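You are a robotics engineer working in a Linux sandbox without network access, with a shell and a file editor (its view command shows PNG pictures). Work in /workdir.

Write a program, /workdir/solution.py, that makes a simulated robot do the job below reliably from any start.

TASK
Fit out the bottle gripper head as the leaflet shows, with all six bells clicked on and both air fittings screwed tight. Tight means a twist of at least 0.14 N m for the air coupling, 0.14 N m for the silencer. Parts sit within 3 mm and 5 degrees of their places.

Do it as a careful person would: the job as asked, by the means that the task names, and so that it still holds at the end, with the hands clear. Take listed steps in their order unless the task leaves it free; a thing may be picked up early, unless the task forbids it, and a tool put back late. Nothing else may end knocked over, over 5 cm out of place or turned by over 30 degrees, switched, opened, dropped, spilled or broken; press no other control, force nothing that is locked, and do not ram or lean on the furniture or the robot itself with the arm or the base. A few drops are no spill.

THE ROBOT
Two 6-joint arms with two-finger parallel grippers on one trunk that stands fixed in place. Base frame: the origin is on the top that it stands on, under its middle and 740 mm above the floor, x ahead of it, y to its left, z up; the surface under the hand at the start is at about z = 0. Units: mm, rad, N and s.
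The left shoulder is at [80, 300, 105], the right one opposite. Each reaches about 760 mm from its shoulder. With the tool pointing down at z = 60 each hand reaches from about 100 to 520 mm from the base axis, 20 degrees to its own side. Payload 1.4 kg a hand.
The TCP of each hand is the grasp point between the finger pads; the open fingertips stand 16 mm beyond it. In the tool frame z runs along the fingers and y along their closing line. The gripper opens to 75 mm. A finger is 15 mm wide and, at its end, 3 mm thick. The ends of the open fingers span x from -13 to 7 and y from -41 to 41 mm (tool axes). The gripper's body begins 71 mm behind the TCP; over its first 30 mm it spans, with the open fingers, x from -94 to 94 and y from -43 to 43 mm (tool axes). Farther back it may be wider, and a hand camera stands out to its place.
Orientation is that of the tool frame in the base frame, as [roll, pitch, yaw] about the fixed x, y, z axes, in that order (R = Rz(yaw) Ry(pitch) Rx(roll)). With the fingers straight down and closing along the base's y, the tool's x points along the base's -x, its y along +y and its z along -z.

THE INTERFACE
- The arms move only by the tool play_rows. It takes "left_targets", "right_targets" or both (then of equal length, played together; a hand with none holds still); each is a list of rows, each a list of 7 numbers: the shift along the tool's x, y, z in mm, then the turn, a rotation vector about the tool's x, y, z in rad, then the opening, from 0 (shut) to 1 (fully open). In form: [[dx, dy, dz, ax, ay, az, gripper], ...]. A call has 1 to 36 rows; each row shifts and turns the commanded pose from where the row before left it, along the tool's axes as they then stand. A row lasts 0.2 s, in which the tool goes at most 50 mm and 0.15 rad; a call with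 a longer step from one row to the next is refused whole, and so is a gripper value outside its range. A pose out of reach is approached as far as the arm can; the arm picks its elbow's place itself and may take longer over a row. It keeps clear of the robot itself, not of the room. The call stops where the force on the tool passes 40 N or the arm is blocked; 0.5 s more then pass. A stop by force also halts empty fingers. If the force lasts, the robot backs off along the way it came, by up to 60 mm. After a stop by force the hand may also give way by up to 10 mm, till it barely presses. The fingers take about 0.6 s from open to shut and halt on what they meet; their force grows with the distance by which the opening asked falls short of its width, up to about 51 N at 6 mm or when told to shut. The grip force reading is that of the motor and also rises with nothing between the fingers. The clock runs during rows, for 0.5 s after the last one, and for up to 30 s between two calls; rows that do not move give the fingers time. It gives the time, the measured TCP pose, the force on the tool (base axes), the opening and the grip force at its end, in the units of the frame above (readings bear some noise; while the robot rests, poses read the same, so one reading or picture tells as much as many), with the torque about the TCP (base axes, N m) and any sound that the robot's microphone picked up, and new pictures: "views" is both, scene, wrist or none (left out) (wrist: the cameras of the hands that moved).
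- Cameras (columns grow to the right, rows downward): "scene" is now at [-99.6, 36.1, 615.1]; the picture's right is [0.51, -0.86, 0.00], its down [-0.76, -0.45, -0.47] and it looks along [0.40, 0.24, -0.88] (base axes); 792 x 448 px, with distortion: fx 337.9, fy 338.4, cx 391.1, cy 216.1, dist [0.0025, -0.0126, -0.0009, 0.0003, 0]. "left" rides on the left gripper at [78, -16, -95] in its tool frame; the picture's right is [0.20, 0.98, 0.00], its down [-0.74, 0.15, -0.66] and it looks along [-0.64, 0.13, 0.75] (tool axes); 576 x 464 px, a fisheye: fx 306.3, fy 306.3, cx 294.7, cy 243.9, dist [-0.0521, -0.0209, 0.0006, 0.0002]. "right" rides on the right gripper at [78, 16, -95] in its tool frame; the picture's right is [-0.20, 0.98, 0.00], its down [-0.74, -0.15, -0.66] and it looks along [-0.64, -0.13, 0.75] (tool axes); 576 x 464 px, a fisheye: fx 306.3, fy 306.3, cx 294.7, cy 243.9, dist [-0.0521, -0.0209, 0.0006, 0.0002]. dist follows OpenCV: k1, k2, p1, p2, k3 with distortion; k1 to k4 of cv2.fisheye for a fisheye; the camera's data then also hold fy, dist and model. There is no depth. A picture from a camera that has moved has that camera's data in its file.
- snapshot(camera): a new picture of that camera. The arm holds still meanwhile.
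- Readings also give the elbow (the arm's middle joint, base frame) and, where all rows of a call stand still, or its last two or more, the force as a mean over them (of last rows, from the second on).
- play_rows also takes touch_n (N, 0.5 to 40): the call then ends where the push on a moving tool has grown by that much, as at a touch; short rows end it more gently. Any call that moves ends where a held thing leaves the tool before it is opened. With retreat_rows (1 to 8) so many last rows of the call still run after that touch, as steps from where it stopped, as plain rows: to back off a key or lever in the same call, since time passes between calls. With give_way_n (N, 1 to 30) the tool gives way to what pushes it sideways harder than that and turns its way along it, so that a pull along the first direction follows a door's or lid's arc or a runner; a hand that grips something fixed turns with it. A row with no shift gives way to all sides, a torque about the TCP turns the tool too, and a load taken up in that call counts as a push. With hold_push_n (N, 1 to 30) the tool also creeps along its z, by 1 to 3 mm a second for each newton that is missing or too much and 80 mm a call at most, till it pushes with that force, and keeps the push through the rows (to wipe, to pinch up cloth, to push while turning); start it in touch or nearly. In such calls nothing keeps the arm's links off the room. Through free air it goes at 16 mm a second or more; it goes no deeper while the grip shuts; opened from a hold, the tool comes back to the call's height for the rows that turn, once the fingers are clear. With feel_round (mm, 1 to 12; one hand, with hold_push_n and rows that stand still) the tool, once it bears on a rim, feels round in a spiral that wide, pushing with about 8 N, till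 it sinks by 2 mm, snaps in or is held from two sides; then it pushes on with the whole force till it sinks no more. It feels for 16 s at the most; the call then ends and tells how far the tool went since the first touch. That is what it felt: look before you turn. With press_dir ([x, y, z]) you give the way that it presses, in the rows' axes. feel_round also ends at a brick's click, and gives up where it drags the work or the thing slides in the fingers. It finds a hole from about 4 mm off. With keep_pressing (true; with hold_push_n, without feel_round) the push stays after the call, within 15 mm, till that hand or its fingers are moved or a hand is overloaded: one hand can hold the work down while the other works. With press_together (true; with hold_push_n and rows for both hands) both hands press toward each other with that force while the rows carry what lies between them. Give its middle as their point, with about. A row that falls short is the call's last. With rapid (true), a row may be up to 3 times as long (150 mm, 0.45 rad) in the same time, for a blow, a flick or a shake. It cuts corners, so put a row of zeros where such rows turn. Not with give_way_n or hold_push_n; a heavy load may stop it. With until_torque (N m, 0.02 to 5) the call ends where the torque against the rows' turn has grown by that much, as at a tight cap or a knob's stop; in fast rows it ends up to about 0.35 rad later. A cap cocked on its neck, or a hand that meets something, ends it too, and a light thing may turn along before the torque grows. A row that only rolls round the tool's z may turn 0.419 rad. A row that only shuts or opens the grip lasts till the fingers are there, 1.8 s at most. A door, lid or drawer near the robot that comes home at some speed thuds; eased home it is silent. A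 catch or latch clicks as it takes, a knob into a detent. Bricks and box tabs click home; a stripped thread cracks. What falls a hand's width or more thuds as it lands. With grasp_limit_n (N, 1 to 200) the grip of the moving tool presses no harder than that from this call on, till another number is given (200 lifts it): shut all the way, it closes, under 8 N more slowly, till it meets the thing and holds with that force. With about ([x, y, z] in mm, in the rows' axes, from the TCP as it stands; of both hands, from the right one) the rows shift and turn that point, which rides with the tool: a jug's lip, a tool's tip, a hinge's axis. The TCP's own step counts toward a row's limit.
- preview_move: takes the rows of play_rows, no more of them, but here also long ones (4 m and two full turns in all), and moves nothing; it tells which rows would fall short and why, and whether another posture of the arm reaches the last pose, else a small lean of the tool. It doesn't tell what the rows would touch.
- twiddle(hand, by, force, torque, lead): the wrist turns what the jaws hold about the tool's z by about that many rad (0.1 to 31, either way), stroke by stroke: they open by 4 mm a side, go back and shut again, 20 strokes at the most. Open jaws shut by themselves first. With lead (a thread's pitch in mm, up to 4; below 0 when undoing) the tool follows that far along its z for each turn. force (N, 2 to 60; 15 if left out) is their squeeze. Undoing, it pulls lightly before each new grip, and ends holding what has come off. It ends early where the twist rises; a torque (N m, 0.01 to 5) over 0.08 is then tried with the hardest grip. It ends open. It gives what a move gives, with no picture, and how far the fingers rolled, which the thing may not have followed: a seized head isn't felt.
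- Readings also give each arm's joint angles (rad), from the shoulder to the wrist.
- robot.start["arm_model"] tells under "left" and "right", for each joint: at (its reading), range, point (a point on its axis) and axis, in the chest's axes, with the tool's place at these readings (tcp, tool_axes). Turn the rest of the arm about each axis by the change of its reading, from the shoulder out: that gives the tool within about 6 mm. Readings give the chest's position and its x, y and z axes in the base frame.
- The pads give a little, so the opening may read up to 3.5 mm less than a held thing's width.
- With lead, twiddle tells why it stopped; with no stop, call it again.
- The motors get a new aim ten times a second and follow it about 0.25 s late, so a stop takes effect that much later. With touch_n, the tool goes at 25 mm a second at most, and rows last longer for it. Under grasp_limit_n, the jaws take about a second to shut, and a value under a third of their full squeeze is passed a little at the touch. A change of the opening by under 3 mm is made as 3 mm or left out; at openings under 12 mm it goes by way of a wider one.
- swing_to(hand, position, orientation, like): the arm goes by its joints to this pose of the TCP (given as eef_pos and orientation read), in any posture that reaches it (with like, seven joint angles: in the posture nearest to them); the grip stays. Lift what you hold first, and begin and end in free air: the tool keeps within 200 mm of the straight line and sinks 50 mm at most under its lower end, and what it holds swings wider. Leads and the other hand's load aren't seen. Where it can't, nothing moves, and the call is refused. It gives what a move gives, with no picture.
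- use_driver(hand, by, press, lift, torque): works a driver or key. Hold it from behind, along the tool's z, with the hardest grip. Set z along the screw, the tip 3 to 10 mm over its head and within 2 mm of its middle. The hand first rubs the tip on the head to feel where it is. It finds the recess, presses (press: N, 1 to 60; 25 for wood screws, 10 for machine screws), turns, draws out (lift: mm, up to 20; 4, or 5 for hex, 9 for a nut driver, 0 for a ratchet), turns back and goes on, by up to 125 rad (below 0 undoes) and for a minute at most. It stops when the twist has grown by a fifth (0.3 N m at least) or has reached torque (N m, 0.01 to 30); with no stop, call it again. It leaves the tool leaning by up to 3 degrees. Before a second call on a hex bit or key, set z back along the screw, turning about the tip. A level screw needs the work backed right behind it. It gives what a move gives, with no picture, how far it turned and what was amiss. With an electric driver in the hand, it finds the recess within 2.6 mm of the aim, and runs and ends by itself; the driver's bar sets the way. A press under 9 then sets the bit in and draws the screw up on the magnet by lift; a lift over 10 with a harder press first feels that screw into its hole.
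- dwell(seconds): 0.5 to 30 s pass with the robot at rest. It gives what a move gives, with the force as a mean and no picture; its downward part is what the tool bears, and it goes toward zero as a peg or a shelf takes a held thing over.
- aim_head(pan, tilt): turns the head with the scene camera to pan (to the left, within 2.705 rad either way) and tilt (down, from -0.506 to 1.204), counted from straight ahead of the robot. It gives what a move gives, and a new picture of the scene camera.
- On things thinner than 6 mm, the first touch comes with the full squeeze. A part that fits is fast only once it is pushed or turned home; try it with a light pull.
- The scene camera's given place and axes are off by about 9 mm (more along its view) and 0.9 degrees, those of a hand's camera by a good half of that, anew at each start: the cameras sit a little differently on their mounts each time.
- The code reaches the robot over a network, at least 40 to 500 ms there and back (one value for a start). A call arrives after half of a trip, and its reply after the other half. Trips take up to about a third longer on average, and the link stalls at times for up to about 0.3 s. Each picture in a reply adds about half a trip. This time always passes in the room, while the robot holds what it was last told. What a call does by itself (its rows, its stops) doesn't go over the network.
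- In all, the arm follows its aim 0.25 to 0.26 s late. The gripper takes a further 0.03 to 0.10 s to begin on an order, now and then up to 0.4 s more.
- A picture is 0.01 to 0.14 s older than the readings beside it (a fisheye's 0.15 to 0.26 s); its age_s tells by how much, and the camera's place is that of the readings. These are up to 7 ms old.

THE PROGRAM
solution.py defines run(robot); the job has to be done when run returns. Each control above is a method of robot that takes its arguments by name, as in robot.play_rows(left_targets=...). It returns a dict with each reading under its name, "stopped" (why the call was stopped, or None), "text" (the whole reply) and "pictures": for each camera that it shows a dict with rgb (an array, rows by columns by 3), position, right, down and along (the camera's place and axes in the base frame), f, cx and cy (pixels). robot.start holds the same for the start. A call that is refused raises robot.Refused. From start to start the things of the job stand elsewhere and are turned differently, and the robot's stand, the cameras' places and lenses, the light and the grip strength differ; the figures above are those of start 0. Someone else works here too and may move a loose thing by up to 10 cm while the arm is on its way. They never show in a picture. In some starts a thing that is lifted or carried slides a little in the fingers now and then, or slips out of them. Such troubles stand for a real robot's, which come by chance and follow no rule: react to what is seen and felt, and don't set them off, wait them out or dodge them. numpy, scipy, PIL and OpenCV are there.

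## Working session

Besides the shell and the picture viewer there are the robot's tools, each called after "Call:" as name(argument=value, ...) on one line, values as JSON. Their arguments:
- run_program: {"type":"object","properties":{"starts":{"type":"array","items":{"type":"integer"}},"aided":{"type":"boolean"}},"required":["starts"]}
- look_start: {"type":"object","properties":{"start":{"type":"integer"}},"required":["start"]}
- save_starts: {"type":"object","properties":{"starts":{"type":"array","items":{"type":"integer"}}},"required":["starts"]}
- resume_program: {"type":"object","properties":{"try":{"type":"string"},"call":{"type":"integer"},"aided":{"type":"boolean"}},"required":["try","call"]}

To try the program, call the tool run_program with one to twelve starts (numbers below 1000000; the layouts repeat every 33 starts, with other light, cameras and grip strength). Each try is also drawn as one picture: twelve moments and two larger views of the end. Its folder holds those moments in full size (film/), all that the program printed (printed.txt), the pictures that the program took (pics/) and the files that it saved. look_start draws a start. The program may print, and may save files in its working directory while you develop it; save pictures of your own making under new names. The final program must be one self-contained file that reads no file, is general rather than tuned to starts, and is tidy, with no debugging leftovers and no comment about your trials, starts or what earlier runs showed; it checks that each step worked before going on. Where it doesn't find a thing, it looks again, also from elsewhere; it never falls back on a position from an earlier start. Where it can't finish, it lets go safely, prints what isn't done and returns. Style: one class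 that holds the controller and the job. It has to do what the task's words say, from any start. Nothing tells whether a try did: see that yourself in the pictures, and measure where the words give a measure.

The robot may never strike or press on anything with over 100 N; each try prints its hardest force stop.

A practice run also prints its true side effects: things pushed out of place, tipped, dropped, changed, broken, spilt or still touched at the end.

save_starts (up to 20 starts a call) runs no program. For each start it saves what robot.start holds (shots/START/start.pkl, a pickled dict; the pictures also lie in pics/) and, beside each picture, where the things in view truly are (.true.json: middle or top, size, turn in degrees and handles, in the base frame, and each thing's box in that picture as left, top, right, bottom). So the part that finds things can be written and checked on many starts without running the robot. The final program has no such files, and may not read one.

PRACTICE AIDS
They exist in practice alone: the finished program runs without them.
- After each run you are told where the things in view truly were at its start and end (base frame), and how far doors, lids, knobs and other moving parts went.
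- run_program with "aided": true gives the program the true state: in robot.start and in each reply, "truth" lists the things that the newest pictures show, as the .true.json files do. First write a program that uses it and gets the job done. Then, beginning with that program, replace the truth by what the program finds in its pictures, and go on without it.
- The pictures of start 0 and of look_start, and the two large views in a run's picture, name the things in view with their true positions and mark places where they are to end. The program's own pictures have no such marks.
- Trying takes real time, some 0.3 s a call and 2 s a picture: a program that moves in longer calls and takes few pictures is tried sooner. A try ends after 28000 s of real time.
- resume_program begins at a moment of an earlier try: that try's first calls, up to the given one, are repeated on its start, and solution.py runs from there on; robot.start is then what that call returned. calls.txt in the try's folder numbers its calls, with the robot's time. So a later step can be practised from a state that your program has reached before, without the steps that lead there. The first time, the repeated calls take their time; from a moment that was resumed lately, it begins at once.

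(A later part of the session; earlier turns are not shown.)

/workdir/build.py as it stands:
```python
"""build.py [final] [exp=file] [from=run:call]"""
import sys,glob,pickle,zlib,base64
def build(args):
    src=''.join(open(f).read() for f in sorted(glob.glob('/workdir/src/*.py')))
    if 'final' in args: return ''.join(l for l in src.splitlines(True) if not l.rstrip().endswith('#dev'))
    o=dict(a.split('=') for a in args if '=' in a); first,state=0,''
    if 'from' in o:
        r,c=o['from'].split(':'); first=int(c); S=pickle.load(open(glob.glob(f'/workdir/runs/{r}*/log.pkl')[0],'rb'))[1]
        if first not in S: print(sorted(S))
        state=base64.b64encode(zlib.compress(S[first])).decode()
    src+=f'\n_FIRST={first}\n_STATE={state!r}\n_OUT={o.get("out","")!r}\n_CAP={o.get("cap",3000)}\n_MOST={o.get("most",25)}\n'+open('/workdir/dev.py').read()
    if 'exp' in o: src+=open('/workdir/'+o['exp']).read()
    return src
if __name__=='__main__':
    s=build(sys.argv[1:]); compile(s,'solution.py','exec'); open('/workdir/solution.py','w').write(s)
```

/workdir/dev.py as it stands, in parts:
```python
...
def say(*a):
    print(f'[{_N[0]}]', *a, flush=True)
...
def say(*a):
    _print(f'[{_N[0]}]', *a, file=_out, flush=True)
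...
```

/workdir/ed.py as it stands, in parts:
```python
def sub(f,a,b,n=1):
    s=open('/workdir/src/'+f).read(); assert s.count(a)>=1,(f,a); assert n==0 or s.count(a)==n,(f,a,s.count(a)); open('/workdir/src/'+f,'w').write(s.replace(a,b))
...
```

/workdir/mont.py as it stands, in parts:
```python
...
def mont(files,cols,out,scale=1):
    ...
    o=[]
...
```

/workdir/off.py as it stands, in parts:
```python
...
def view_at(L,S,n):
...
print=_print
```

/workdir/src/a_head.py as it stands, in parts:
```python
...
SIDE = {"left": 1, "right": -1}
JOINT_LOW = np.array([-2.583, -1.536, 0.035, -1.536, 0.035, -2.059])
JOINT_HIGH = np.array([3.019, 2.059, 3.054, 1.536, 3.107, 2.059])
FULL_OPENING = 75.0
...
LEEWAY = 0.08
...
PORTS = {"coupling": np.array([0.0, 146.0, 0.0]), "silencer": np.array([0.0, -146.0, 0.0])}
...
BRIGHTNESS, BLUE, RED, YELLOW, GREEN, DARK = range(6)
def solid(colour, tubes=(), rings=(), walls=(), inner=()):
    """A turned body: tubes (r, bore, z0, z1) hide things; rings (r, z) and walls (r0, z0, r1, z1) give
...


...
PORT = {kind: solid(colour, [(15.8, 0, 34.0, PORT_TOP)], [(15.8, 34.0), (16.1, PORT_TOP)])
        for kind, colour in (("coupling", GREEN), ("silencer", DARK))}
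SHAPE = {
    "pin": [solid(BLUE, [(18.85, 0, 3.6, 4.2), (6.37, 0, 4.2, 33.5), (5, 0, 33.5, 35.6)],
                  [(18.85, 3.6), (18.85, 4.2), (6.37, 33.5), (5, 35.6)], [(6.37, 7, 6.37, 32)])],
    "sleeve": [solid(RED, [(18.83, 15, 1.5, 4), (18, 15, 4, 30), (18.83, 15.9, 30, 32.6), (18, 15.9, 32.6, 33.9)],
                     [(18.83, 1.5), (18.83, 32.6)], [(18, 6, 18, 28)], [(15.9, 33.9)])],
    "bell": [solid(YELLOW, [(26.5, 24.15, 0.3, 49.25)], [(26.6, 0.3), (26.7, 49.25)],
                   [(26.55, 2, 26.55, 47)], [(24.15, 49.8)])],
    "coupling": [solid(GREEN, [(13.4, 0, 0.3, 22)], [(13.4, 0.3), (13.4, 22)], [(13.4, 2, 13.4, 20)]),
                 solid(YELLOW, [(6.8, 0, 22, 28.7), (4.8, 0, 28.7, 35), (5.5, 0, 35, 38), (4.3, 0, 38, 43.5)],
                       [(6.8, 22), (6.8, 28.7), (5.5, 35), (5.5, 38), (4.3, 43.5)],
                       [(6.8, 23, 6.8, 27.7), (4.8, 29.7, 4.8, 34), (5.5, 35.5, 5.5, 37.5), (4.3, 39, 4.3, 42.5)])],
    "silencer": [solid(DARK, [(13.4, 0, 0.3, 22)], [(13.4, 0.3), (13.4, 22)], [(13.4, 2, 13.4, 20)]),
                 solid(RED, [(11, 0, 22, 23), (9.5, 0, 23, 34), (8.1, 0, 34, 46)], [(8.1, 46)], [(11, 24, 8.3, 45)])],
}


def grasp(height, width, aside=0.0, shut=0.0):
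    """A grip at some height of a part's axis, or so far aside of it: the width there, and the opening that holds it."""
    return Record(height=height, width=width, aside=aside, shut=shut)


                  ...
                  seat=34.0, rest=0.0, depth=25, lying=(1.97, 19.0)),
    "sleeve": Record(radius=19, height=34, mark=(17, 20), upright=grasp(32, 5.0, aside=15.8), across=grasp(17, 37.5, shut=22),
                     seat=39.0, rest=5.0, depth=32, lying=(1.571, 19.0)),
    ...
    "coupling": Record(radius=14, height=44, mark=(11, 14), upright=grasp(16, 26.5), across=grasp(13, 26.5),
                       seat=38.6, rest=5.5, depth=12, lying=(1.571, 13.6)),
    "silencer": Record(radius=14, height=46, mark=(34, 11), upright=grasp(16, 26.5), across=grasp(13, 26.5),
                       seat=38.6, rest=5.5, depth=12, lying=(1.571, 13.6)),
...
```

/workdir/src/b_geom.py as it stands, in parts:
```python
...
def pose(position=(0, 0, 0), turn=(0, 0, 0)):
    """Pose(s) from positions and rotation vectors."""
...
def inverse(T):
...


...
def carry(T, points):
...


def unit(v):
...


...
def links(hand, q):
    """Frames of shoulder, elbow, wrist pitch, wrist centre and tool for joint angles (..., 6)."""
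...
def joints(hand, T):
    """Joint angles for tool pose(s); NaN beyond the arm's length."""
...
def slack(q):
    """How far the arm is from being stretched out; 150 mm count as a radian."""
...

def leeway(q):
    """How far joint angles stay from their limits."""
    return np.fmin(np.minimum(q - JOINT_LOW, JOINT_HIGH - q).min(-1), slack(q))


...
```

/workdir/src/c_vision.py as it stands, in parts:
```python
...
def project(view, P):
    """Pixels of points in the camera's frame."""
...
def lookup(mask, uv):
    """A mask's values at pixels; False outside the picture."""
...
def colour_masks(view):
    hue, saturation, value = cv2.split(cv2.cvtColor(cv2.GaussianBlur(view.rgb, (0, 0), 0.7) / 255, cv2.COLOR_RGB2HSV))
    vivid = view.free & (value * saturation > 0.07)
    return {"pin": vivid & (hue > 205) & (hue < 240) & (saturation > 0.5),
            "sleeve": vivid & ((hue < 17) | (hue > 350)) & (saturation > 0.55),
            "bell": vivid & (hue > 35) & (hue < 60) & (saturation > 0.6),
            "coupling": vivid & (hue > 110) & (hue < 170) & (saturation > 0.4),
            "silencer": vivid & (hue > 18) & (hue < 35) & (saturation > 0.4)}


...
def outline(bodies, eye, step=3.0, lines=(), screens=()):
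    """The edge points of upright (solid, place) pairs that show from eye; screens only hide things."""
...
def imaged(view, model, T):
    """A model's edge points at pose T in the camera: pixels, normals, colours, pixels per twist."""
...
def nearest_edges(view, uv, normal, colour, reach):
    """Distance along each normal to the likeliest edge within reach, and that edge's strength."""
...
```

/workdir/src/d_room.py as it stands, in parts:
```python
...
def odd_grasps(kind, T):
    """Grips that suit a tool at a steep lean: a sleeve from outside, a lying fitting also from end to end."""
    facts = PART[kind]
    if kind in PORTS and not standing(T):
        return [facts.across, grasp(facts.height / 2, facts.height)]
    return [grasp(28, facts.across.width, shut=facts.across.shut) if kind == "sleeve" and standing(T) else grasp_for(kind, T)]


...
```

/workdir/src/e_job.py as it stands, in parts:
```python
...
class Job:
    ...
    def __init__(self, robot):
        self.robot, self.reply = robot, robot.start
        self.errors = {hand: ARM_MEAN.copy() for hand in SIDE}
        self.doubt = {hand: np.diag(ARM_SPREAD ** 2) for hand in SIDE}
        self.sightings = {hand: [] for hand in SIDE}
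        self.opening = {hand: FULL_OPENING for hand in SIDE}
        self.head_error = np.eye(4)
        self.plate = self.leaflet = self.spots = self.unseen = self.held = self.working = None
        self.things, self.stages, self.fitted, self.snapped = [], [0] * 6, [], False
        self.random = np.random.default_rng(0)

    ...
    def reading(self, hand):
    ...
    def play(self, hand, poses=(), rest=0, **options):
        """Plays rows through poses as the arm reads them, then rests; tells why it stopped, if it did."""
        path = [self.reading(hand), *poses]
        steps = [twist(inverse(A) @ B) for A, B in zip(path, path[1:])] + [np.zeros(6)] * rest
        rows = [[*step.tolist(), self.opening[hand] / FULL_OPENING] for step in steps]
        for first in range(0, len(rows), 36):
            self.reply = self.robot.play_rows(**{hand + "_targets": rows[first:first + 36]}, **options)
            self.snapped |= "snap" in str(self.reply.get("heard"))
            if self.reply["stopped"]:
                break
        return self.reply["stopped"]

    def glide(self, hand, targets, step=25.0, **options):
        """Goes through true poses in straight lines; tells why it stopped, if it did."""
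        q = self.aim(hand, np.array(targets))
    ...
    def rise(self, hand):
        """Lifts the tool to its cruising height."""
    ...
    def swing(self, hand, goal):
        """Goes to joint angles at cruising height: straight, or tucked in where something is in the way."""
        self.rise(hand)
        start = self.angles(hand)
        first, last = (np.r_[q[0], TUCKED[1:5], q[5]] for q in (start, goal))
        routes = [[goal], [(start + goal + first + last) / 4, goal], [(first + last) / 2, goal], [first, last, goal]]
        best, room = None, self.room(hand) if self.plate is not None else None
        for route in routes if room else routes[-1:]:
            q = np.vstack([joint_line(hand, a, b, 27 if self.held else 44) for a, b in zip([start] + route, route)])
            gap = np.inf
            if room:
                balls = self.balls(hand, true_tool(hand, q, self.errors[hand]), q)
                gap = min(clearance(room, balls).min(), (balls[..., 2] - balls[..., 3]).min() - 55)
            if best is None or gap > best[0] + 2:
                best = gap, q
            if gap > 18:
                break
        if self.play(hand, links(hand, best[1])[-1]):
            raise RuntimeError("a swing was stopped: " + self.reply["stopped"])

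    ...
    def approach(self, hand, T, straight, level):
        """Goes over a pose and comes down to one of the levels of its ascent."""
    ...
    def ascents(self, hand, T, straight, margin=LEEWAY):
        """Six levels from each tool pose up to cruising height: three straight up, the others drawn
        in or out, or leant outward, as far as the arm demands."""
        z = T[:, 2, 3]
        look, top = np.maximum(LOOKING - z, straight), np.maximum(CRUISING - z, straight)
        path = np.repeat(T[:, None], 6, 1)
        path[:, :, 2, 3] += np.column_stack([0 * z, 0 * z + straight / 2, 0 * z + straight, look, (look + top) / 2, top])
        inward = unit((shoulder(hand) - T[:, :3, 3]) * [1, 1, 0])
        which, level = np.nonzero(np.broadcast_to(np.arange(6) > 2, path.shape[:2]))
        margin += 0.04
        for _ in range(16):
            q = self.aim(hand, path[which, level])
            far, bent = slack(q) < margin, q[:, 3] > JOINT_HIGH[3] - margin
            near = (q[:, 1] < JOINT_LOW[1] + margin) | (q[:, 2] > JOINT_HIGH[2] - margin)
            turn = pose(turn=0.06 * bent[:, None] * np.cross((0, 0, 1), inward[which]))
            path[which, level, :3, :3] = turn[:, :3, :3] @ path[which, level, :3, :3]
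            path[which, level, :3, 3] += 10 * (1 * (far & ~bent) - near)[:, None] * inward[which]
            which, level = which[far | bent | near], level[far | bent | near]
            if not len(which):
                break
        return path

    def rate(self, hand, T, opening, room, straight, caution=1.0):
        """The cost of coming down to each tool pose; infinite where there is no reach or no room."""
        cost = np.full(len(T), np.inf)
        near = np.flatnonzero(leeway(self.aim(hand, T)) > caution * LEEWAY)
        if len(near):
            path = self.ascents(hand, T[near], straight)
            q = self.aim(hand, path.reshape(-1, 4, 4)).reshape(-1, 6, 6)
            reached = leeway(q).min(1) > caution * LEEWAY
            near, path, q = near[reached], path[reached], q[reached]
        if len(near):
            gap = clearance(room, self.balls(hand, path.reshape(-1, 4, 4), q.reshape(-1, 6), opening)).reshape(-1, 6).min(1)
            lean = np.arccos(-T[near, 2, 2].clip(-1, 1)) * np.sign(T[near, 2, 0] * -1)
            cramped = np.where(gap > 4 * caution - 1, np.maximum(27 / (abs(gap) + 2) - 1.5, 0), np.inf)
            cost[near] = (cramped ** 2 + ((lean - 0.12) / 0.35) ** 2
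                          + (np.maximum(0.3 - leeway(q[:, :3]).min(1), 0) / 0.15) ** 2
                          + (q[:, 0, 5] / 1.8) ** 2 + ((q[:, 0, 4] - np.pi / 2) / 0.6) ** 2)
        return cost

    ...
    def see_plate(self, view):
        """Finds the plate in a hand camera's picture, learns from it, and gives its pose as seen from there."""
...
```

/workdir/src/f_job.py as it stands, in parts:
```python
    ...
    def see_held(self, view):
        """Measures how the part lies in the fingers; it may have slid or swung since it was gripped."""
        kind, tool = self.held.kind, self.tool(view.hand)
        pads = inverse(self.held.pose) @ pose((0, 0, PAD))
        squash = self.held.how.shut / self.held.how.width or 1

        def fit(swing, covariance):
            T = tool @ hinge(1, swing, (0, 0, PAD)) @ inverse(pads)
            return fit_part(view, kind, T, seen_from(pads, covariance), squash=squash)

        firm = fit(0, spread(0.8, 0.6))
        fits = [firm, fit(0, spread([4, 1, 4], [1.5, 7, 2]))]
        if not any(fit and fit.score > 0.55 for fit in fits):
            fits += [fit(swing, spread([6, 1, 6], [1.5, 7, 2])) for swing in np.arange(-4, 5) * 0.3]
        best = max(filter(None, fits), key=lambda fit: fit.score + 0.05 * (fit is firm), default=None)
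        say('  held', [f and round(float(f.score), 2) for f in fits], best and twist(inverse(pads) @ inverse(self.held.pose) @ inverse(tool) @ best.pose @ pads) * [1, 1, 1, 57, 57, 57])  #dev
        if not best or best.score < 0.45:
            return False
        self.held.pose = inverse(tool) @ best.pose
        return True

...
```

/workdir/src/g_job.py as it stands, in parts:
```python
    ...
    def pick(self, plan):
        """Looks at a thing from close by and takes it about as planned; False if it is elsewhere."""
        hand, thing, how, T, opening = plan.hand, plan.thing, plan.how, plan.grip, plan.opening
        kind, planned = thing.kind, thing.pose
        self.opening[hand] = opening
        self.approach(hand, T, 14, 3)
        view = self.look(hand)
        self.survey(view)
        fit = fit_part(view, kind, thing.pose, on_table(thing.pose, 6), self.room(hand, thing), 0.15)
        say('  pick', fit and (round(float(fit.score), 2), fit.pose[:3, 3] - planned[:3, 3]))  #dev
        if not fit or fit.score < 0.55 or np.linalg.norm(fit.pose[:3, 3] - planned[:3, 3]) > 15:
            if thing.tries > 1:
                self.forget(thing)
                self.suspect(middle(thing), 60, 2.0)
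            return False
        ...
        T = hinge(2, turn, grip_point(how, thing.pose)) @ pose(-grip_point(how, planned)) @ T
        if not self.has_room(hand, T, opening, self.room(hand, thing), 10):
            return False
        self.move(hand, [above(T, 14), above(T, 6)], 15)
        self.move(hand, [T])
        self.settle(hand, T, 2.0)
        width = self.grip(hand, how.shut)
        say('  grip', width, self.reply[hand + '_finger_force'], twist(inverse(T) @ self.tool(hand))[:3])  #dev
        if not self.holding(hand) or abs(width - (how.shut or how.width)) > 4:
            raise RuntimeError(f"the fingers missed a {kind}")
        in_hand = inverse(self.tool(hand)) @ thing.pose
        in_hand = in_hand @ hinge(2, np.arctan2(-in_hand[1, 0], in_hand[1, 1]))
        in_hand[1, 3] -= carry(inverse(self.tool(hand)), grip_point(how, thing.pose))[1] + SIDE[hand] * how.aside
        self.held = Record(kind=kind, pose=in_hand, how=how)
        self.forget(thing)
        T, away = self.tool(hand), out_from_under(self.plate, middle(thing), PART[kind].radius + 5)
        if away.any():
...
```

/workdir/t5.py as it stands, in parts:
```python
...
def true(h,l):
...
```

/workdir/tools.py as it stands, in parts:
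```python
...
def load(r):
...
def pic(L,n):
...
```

View /workdir/v/a.png

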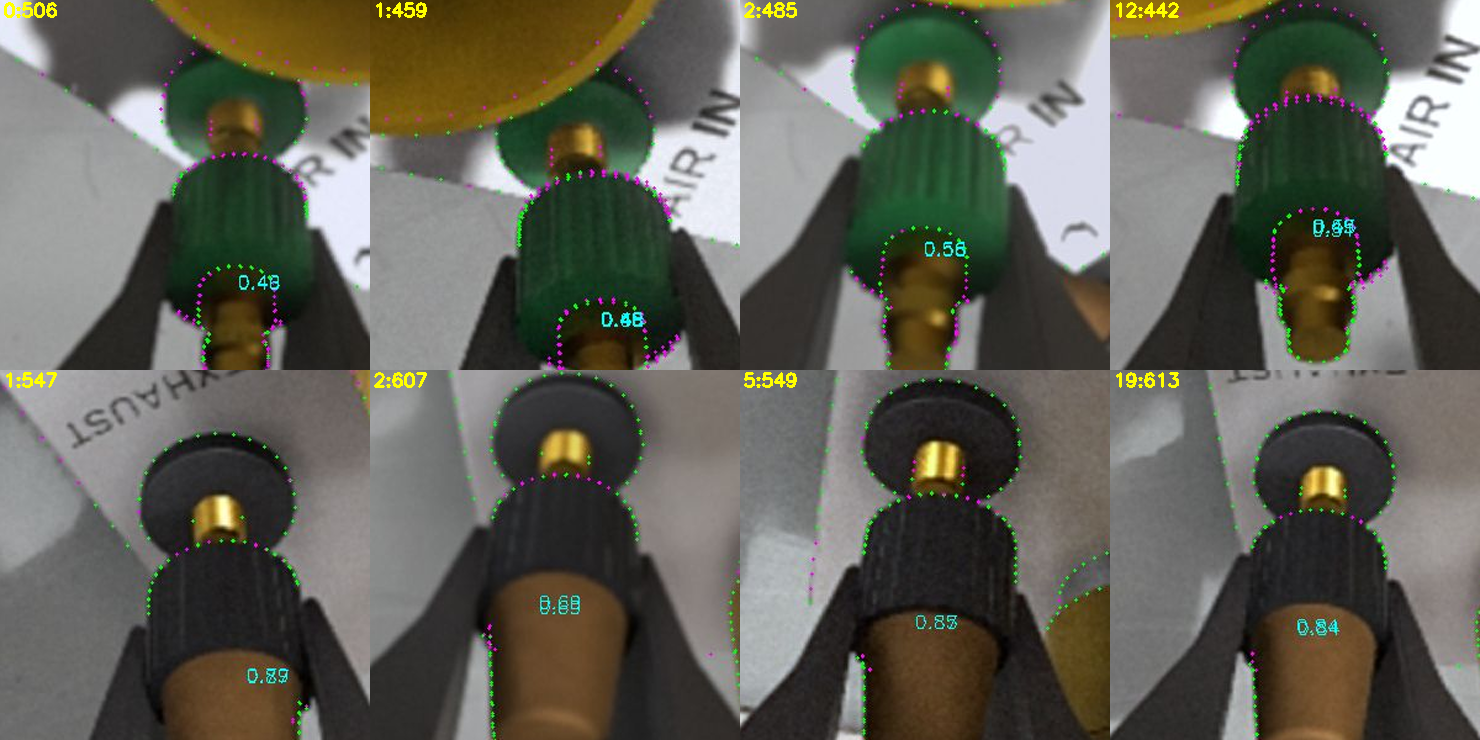

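```bash
cd /workdir; python3 - <<'E'
import json,glob
seen=set()
for f in sorted(glob.glob('shots/*/pics/*.true.json'))[:30]:
    d=json.load(open(f))
    for t in (d if isinstance(d,list) else d.get('things',d)):
        k=t.get('name')
        if k not in seen: seen.add(k); print(t)
E
rm -f v/a.png; cat > u7.py <<'E'
exec(open('off.py').read())
import re
ims=[]
for s in (1,5,19,22):
    r=f'018_start{s}'; L,S=load(r); txt=open(f'runs/{r}/say.txt').read()
    ns=[int(n) for n in re.findall(r'\[(\d+)\]   sits',txt)][-2:]
    for n in ns:
        im=pic(L,n)['rgb'][:,:,::-1]; f=cv2.imread(f'runs/{r}/fit{n:04d}.jpg')
        im=cv2.resize(im[90:230,220:360],(370,370),interpolation=cv2.INTER_CUBIC); im=(255*(im/255)**.7).astype(np.uint8); cv2.putText(im,f'{s}:{n}',(3,16),0,.6,(0,255,255),2); ims.append(im)
mont(ims,4,'v/a.png')
E
python3 u7.py
```

```text
{'name': 'centring pin', 'centre': [262.0, 23.0, 18.0], 'size': [38.0, 38.0, 36.0], 'yaw': -83.0, 'tilt': 0, 'foot_top_z': [0.0, 36.0], 'box': [49, -8, 81, 22]}
{'name': 'rubber sleeve', 'centre': [273.0, -50.0, 17.0], 'size': [38.0, 38.0, 34.0], 'yaw': 67.0, 'tilt': 0, 'foot_top_z': [0.0, 34.0]}
{'name': 'guide bell', 'centre': [69.0, 460.0, 25.0], 'size': [54.0, 54.0, 50.0], 'yaw': 95.0, 'tilt': 0, 'foot_top_z': [0.0, 50.0]}
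```

View /workdir/v/a.png

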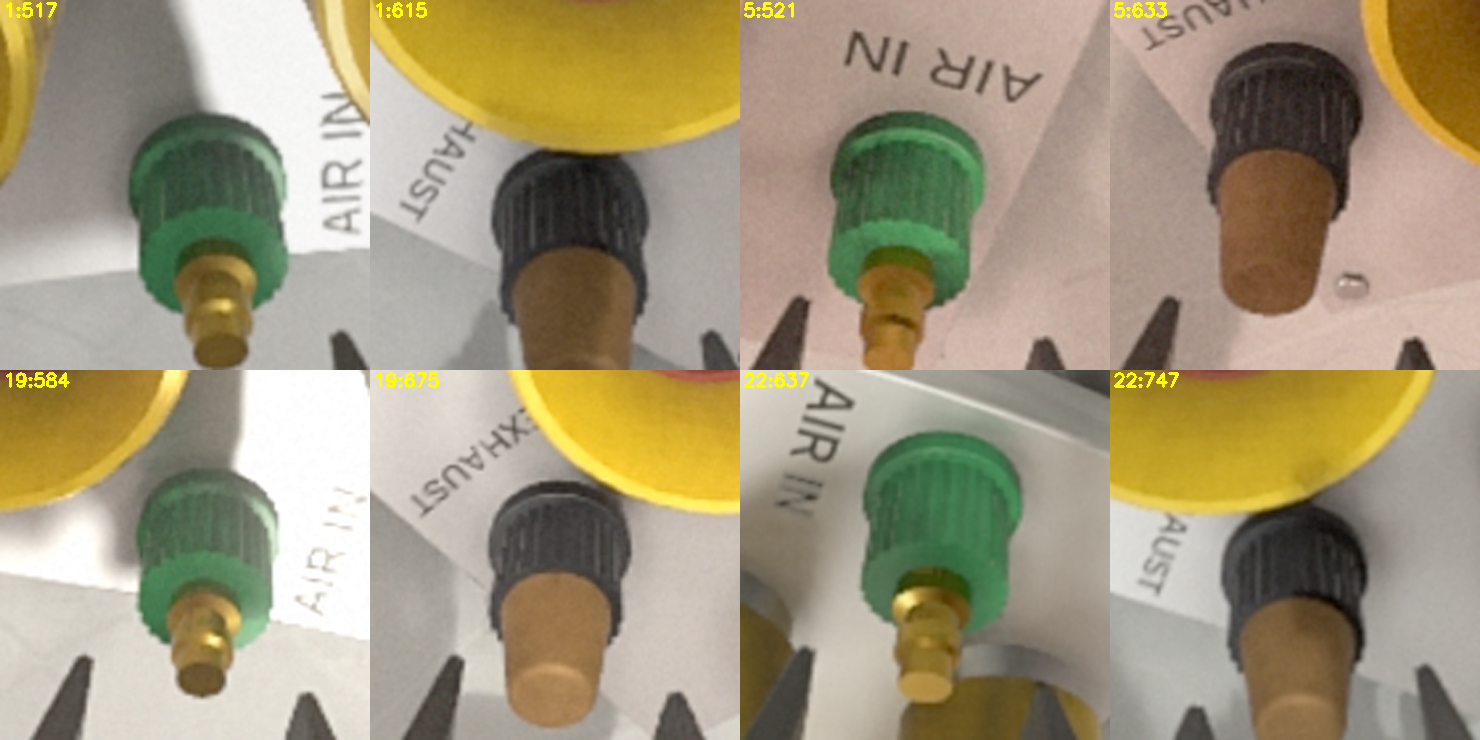

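```bash
cd /workdir; cat > u8.py <<'E'
exec(open('off.py').read())
import re
data={'coupling':[],'silencer':[]}
for s in (0,1,2,5,6,8,12,19,21,22):
    r=f'018_start{s}'; L,S=load(r); txt=open(f'runs/{r}/say.txt').read()
    ns=[int(n) for n in re.findall(r'\[(\d+)\]   sits',txt)][-2:]
    for kind,n in zip(data,ns):
        job,v=view_at(L,S,n); job.fitted=list(data)[:list(data).index(kind)+1]; job.held=None
        plate=job.see_plate(v)
        if plate is None: continue
        v.fields={}
        data[kind].append((v,inverse(v.pose)@plate@pose(PORTS[kind]+[0,0,38.6])))
pickle.dump(data,open('/tmp/seated.pkl','wb'))
E
python3 u8.py; cat > u9.py <<'E'
exec(open('off.py').read())
data=pickle.load(open('/tmp/seated.pkl','rb'))
def tune(kind,colour,what,p,free):
    p=np.array(p,float)
    scr=[(solid(99,b.tubes),np.zeros(3)) for b in SHAPE[kind]]+[(solid(99,PORT[kind].tubes),np.array([0,0,-38.6]))]
    for reach in (3,2.5,2,1.5,1.5):
        A=[];b=[];W=[]
        for v,T in data[kind]:
            own=[bd for bd in SHAPE[kind] if bd.colour==colour]
            tb=[(r-.8,bo,z0+.7,z1-.7) for r,bo,z0,z1 in own[0].tubes] if own else []
            sc=[(solid(99,[(r-.8,bo,z0+.7,z1-.7) for r,bo,z0,z1 in bd.tubes]),pl) for bd,pl in scr]
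            body=solid(colour,tb,**{what:[tuple(p)]})
            eye=inverse(T)[:3,3]; e=outline([(body,np.zeros(3))],eye,1.0,screens=sc)
            uv,n,c,J=imaged(v,lambda eye:e,T)
            if not len(uv): continue
            P=e[lookup(v.free,project(v,carry(T,e[:,:3])))]
            g,st=nearest_edges(v,uv,n,c,reach); Jn=np.einsum('ni,nij->nj',n,J)[:,:3]
            rad=unit(P[:,:3]*[1,1,0]); dr=(Jn*rad).sum(1)
            if what=='walls': t=(P[:,2]-p[1])/(p[3]-p[1]); A.append(np.c_[dr*(1-t),0*t,dr*t,0*t])
            else: A.append(np.c_[dr,Jn[:,2]])
            b.append(g);W.append(np.minimum(st/12,1))
        A=np.vstack(A)*free;b=np.concatenate(b);W=np.concatenate(W);x=np.zeros(len(p))
        for _ in range(5):
            w=W/(1+((b-A@x)/.7)**2)**2; x=np.linalg.solve(A.T@(A*w[:,None])+np.eye(len(p)),A.T@(w*b))
        p+=x
    print(kind,what,p,len(b),'hit',((W>.33)&(abs(b-A@x)<.8)).mean().round(2),'sd',np.sqrt(np.diag(inverse(A.T@(A*w[:,None])+np.eye(len(p))*1e-3))))
for kind,col in(('coupling',GREEN),('silencer',DARK)):
    tune(kind,col,'rings',(13.4,22),[1,1]); tune(kind,col,'walls',(13.4,6,13.4,20),[1,0,1,0])
    tune(kind,col,'inner',(13.4,22),[1,1]);tune(kind,col,'inner',(13.4,.3),[0,1])
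for p in((11,22),(8.1,46),(6.5,48)): tune('silencer',RED,'rings',p,[1,1])
tune('silencer',RED,'inner',(8.1,46),[1,1])
tune('silencer',RED,'walls',(11,24,8.3,45),[1,0,1,0])
for p in((6.8,22),(6.8,28.7),(5.5,35),(5.5,38),(4.3,43.5)): tune('coupling',YELLOW,'rings',p,[1,1])
tune('coupling',YELLOW,'inner',(4.3,43.5),[1,1])
for p in[(6.8, 23, 6.8, 27.7), (4.8, 29.7, 4.8, 34), (5.5, 35.5, 5.5, 37.5), (4.3, 39, 4.3, 42.5)]: tune('coupling',YELLOW,'walls',p,[1,0,1,0])
E
python3 u9.py; grep -ho "[a-z]* *\(silencer\|coupling\)[^;]*;" runs/018_start*/printed.txt | head -5;  python3 - <<'E'
import json,glob
seen=set()
for f in sorted(glob.glob('/workdir/shots/*/pics/*.true.json')):
    d=json.load(open(f))
    for t in (d if isinstance(d,list) else d.get('things',d)):
        k=t.get('name')
        if k not in seen: seen.add(k); print(t)
E
```

```text
coupling rings [13.31 23.31] 444 hit 0.83 sd [0.05 0.1 ]
coupling walls [13.69  6.   13.03 20.  ] 300 hit 0.56 sd [ 0.15 31.62  0.09 31.62]
coupling inner [13.34 23.41] 730 hit 0.67 sd [0.03 0.06]
coupling inner [13.4  1.9] 488 hit 0.62 sd [31.62  0.11]
silencer rings [13.38 22.9 ] 351 hit 0.81 sd [0.05 0.15]
silencer walls [13.74  6.   13.2  20.  ] 300 hit 0.72 sd [ 0.12 31.62  0.08 31.62]
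silencer inner [13.3  23.19] 626 hit 0.53 sd [0.04 0.11]
silencer inner [13.4   1.74] 484 hit 0.43 sd [31.62  0.16]
silencer rings [10.98 23.37] 445 hit 0.86 sd [0.05 0.11]
silencer rings [ 7.9  46.19] 324 hit 0.88 sd [0.06 0.09]
silencer rings [ 7.87 46.22] 324 hit 0.86 sd [0.06 0.1 ]
silencer inner [ 7.95 46.32] 490 hit 0.74 sd [0.04 0.05]
silencer walls [10.81 24.    8.02 45.  ] 440 hit 0.95 sd [ 0.06 31.62  0.06 31.62]
coupling rings [ 6.7  23.42] 261 hit 0.49 sd [0.09 0.16]
coupling rings [ 7.01 28.65] 209 hit 0.85 sd [0.05 0.14]
coupling rings [ 5.61 35.87] 174 hit 0.54 sd [0.07 0.21]
coupling rings [ 5.71 38.27] 184 hit 0.85 sd [0.05 0.12]
coupling rings [ 4.32 44.38] 200 hit 0.82 sd [0.06 0.1 ]
coupling inner [ 4.4  44.59] 270 hit 0.87 sd [0.04 0.06]
coupling walls [ 5.87 23.    6.78 27.7 ] 84 hit 0.69 sd [ 0.27 31.62  0.15 31.62]
coupling walls [ 6.61 29.7   5.44 34.  ] 100 hit 0.81 sd [ 0.14 31.62  0.14 31.62]
coupling walls [ 5.42 35.5   5.59 37.5 ] 60 hit 0.87 sd [ 0.16 31.62  0.16 31.62]
coupling walls [ 5.22 39.    4.4  42.5 ] 80 hit 0.81 sd [ 0.14 31.62  0.14 31.62]
{'name': 'centring pin', 'centre': [262.0, 23.0, 18.0], 'size': [38.0, 38.0, 36.0], 'yaw': -83.0, 'tilt': 0, 'foot_top_z': [0.0, 36.0], 'box': [49, -8, 81, 22]}
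{'name': 'rubber sleeve', 'centre': [273.0, -50.0, 17.0], 'size': [38.0, 38.0, 34.0], 'yaw': 67.0, 'tilt': 0, 'foot_top_z': [0.0, 34.0]}
{'name': 'guide bell', 'centre': [69.0, 460.0, 25.0], 'size': [54.0, 54.0, 50.0], 'yaw': 95.0, 'tilt': 0, 'foot_top_z': [0.0, 50.0]}
```

```bash
cd /workdir; cat ed.py; cp -r src src_bak4; cat > /tmp/e.py <<'E'
from ed import *
sub('a_head.py','''    "coupling": [solid(GREEN, [(13.4, 0, 0.3, 22)], [(13.4, 0.3), (13.4, 22)], [(13.4, 2, 13.4, 20)]),
                 solid(YELLOW, [(6.8, 0, 22, 28.7), (4.8, 0, 28.7, 35), (5.5, 0, 35, 38), (4.3, 0, 38, 43.5)],
                       [(6.8, 22), (6.8, 28.7), (5.5, 35), (5.5, 38), (4.3, 43.5)],
                       [(6.8, 23, 6.8, 27.7), (4.8, 29.7, 4.8, 34), (5.5, 35.5, 5.5, 37.5), (4.3, 39, 4.3, 42.5)])],
    "silencer": [solid(DARK, [(13.4, 0, 0.3, 22)], [(13.4, 0.3), (13.4, 22)], [(13.4, 2, 13.4, 20)]),
                 solid(RED, [(11, 0, 22, 23), (9.5, 0, 23, 34), (8.1, 0, 34, 46)], [(8.1, 46)], [(11, 24, 8.3, 45)])],
''','''    "coupling": [solid(GREEN, [(13.35, 0, 0.3, 22)], [(13.35, 0.3), (13.35, 22)], [(13.35, 2, 13.35, 20)]),
                 solid(YELLOW, [(6.9, 0, 22, 27.6), (4.8, 0, 27.6, 34.5), (5.6, 0, 34.5, 37.2), (4.3, 0, 37.2, 43.3)],
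                       [(6.9, 22), (6.9, 27.6), (5.6, 34.5), (5.6, 37.2), (4.3, 43.3)],
                       [(6.9, 23, 6.9, 26.7), (4.8, 29, 4.8, 33), (5.6, 35, 5.6, 36.7), (4.3, 38.5, 4.3, 42.3)],
                       [(4.35, 43.4)])],
    "silencer": [solid(DARK, [(13.35, 0, 0.3, 22)], [(13.35, 0.3), (13.35, 22)], [(13.35, 2, 13.35, 20)]),
                 solid(RED, [(10.9, 0, 22, 23), (9.4, 0, 23, 33), (7.9, 0, 33, 45)], [(11, 22.1), (7.9, 45)],
                       [(10.8, 23, 8, 43.8)], [(7.95, 45.1)])],
''')
sub('a_head.py','''def grasp(height, width, aside=0.0, shut=0.0):
    """A grip at some height of a part's axis, or so far aside of it: the width there, and the opening that holds it."""
    return Record(height=height, width=width, aside=aside, shut=shut)
''','''def grasp(height, width, aside=0.0, shut=0.0, squash=1.0):
    """A grip at some height of a part's axis, or so far aside of it: the width there, the opening that holds
    it, and the share of its width that a soft part then has."""
    return Record(height=height, width=width, aside=aside, shut=shut, squash=squash)
''')
sub('a_head.py','''upright=grasp(32, 5.0, aside=15.8), across=grasp(17, 37.5, shut=22),''','''upright=grasp(33, 5.0, aside=15.8, shut=2.5),
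                     across=grasp(17, 37.5, shut=22, squash=0.6),''')
sub('a_head.py','seat=38.6, rest=5.5, depth=12','seat=39.8, rest=4.3, depth=10.8',2)
sub('a_head.py','radius=14, height=46,','radius=14, height=48,')
sub('d_room.py','''grasp(28, facts.across.width, shut=facts.across.shut)''','''Record(**{**vars(facts.across), "height": 28})''')
sub('f_job.py','''        squash = self.held.how.shut / self.held.how.width or 1
''','')
sub('f_job.py','squash=squash)','squash=self.held.how.squash)')
sub('g_job.py','abs(width - (how.shut or how.width))','abs(width - how.squash * how.width)')
sub('b_geom.py','''def leeway(q):
    """How far joint angles stay from their limits."""
    return np.fmin(np.minimum(q - JOINT_LOW, JOINT_HIGH - q).min(-1), slack(q))
''','''def elbow_room(q):
    """How far the arm is from folding its camera onto its upper arm, counted likewise."""
    upper, *_, tool = links("left", q)
    camera = (tool @ [80, -16, -130, 1] - upper[..., 3])[..., :3]
    return (np.linalg.norm(np.cross(camera, upper[..., :3, 2]), axis=-1) - 66) / 150


def leeway(q):
    """How far joint angles stay from their limits."""
    return np.fmin(np.minimum(np.minimum(q - JOINT_LOW, JOINT_HIGH - q).min(-1), elbow_room(q)), slack(q))
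''')
sub('e_job.py','''near = (q[:, 1] < JOINT_LOW[1] + margin) | (q[:, 2] > JOINT_HIGH[2] - margin)''','''near = elbow_room(q) < margin''')
sub('e_job.py','''        self.opening = {hand: FULL_OPENING for hand in SIDE}
''','''        self.opening = {hand: FULL_OPENING for hand in SIDE}
        self.barred = {hand: [] for hand in SIDE}
''')
sub('e_job.py','''            if self.reply["stopped"]:
                break
        return self.reply["stopped"]
''','''            if self.reply["stopped"]:
                return self.reply["stopped"]
        if "would meet" in self.reply["text"] and np.linalg.norm((self.reading(hand) - path[-1])[:3, 3]) > 5:
            self.barred[hand].append(joints(hand, path[-1]))
            raise RuntimeError("the robot is in its own way")
''')
sub('e_job.py','''            reached = leeway(q).min(1) > caution * LEEWAY
''','''            reached = leeway(q).min(1) > caution * LEEWAY
            for posture in self.barred[hand]:
                reached &= np.linalg.norm((q - posture) * [1, 1, 1, 0.5, 0.5, 0.3], axis=2).min(1) > 0.15
''')
sub('g_job.py','''        self.opening[hand] = opening
        self.approach(hand, T, 14, 3)
''','''        self.rise(hand)
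        self.opening[hand] = opening
        self.approach(hand, T, 14, 3)
''')
E
PYTHONPATH=. python3 /tmp/e.py; time python3 p1.py 1 2 7 12 19 21 22 27 28 29 31 32
```

```text
def sub(f,a,b,n=1):
    s=open('/workdir/src/'+f).read(); assert s.count(a)>=1,(f,a); assert n==0 or s.count(a)==n,(f,a,s.count(a)); open('/workdir/src/'+f,'w').write(s.replace(a,b))
def cut(f,a,b,new):
    s=open('/workdir/src/'+f).read(); i=s.index(a); j=s.index(b,i) if b else len(s); open('/workdir/src/'+f,'w').write(s[:i]+new+s[j:])
1 24 13 2.4 pir[551, -584]>[217, -606] l38 c6; ber[599, -23]>[242, -631] l46 c11
2 25 16 2.6 pir[562, -92]>[220, -13] l29 c6; pir[611, -26]>[245, 10] l38 c10; sil[171, 433]>[260, 607]ly l9 c59
7 28 26 6.8 pir[674, -217]>[337, -461] l46 c9; pir[720, -156]>[121, 67] l51 c13; slr[623, -417]>[372, -461] l38 c5; slr[782, -416]>[425, -443] l66 c72; sil[323, 290]>[152, -54]ly l29 c66
12 25 22 7.8 bel[454, 176]>[417, 86]ly l9 c61; bel[417, 86]>[131, 88] l38 c10
19 27 17 3.7 pir[544, -142]>[241, 18] l20 c4; pil[305, 76]>[288, 568] l0 c36; sll[636, 2]>[263, 593] l46 c11; bel[493, 766]>[238, 593] l46 c9; col[390, 433]>[253, -27]ly l0 c59
21 25 17 3.6 pir[639, -235]>[398, -483] l38 c5; pir[681, -349]>[398, -483] l46 c8; slr[727, -421]>[416, -430] l52 c14
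22 32 32 3.8 pir[658, -282]>[346, -459] l38 c6; pir[770, -180]>[399, -406] l60 c42; pir[709, -74]>[435, -371] l52 c17; slr[496, -463]>[470, -424]ly l9 c59; slr[470, -424]>[366, -437] l38 c10; slr[778, -282]>[435, -371] l59 c38; slr[735, -347]>[417, -389] l52 c13; slr[715, -448]>[435, -371] l51 c12; bel[-105, 16]>[121, 20] l46 c11; sil[298, 177]>[129, 30]ly l0 c59
27 25 14 2.9 pir[586, -577]>[396, -479] l38 c6; STUCK pin [[221.0, -257.0, -1.0]]; bel[225, 339]>[174, 96] l9 c3; sir[431, -161]>[382, -486]ly l0 c59
28 26 12 1.4 slr[561, -187]>[166, -75] l20 c2; slr[636, -169]>[166, -25] l38 c8; col[409, 218]>[279, 593]ly l0 c59; sil[294, 463]>[328, 515]ly l0 c59
29 24 16 3.8 pir[188, -314]>[370, -478] l19 c20; bel[563, 188]>[164, 69] l20 c5
31 24 16 2.6 bel[218, 273]>[191, 74] l9 c4; cor[296, 21]>[375, -534]ly l0 c55
32 23 13 2.4 col[615, 228]>[469, 273]ly l38 c66
real	3m35.748s
user	3m32.479s
sys	0m1.914s
```

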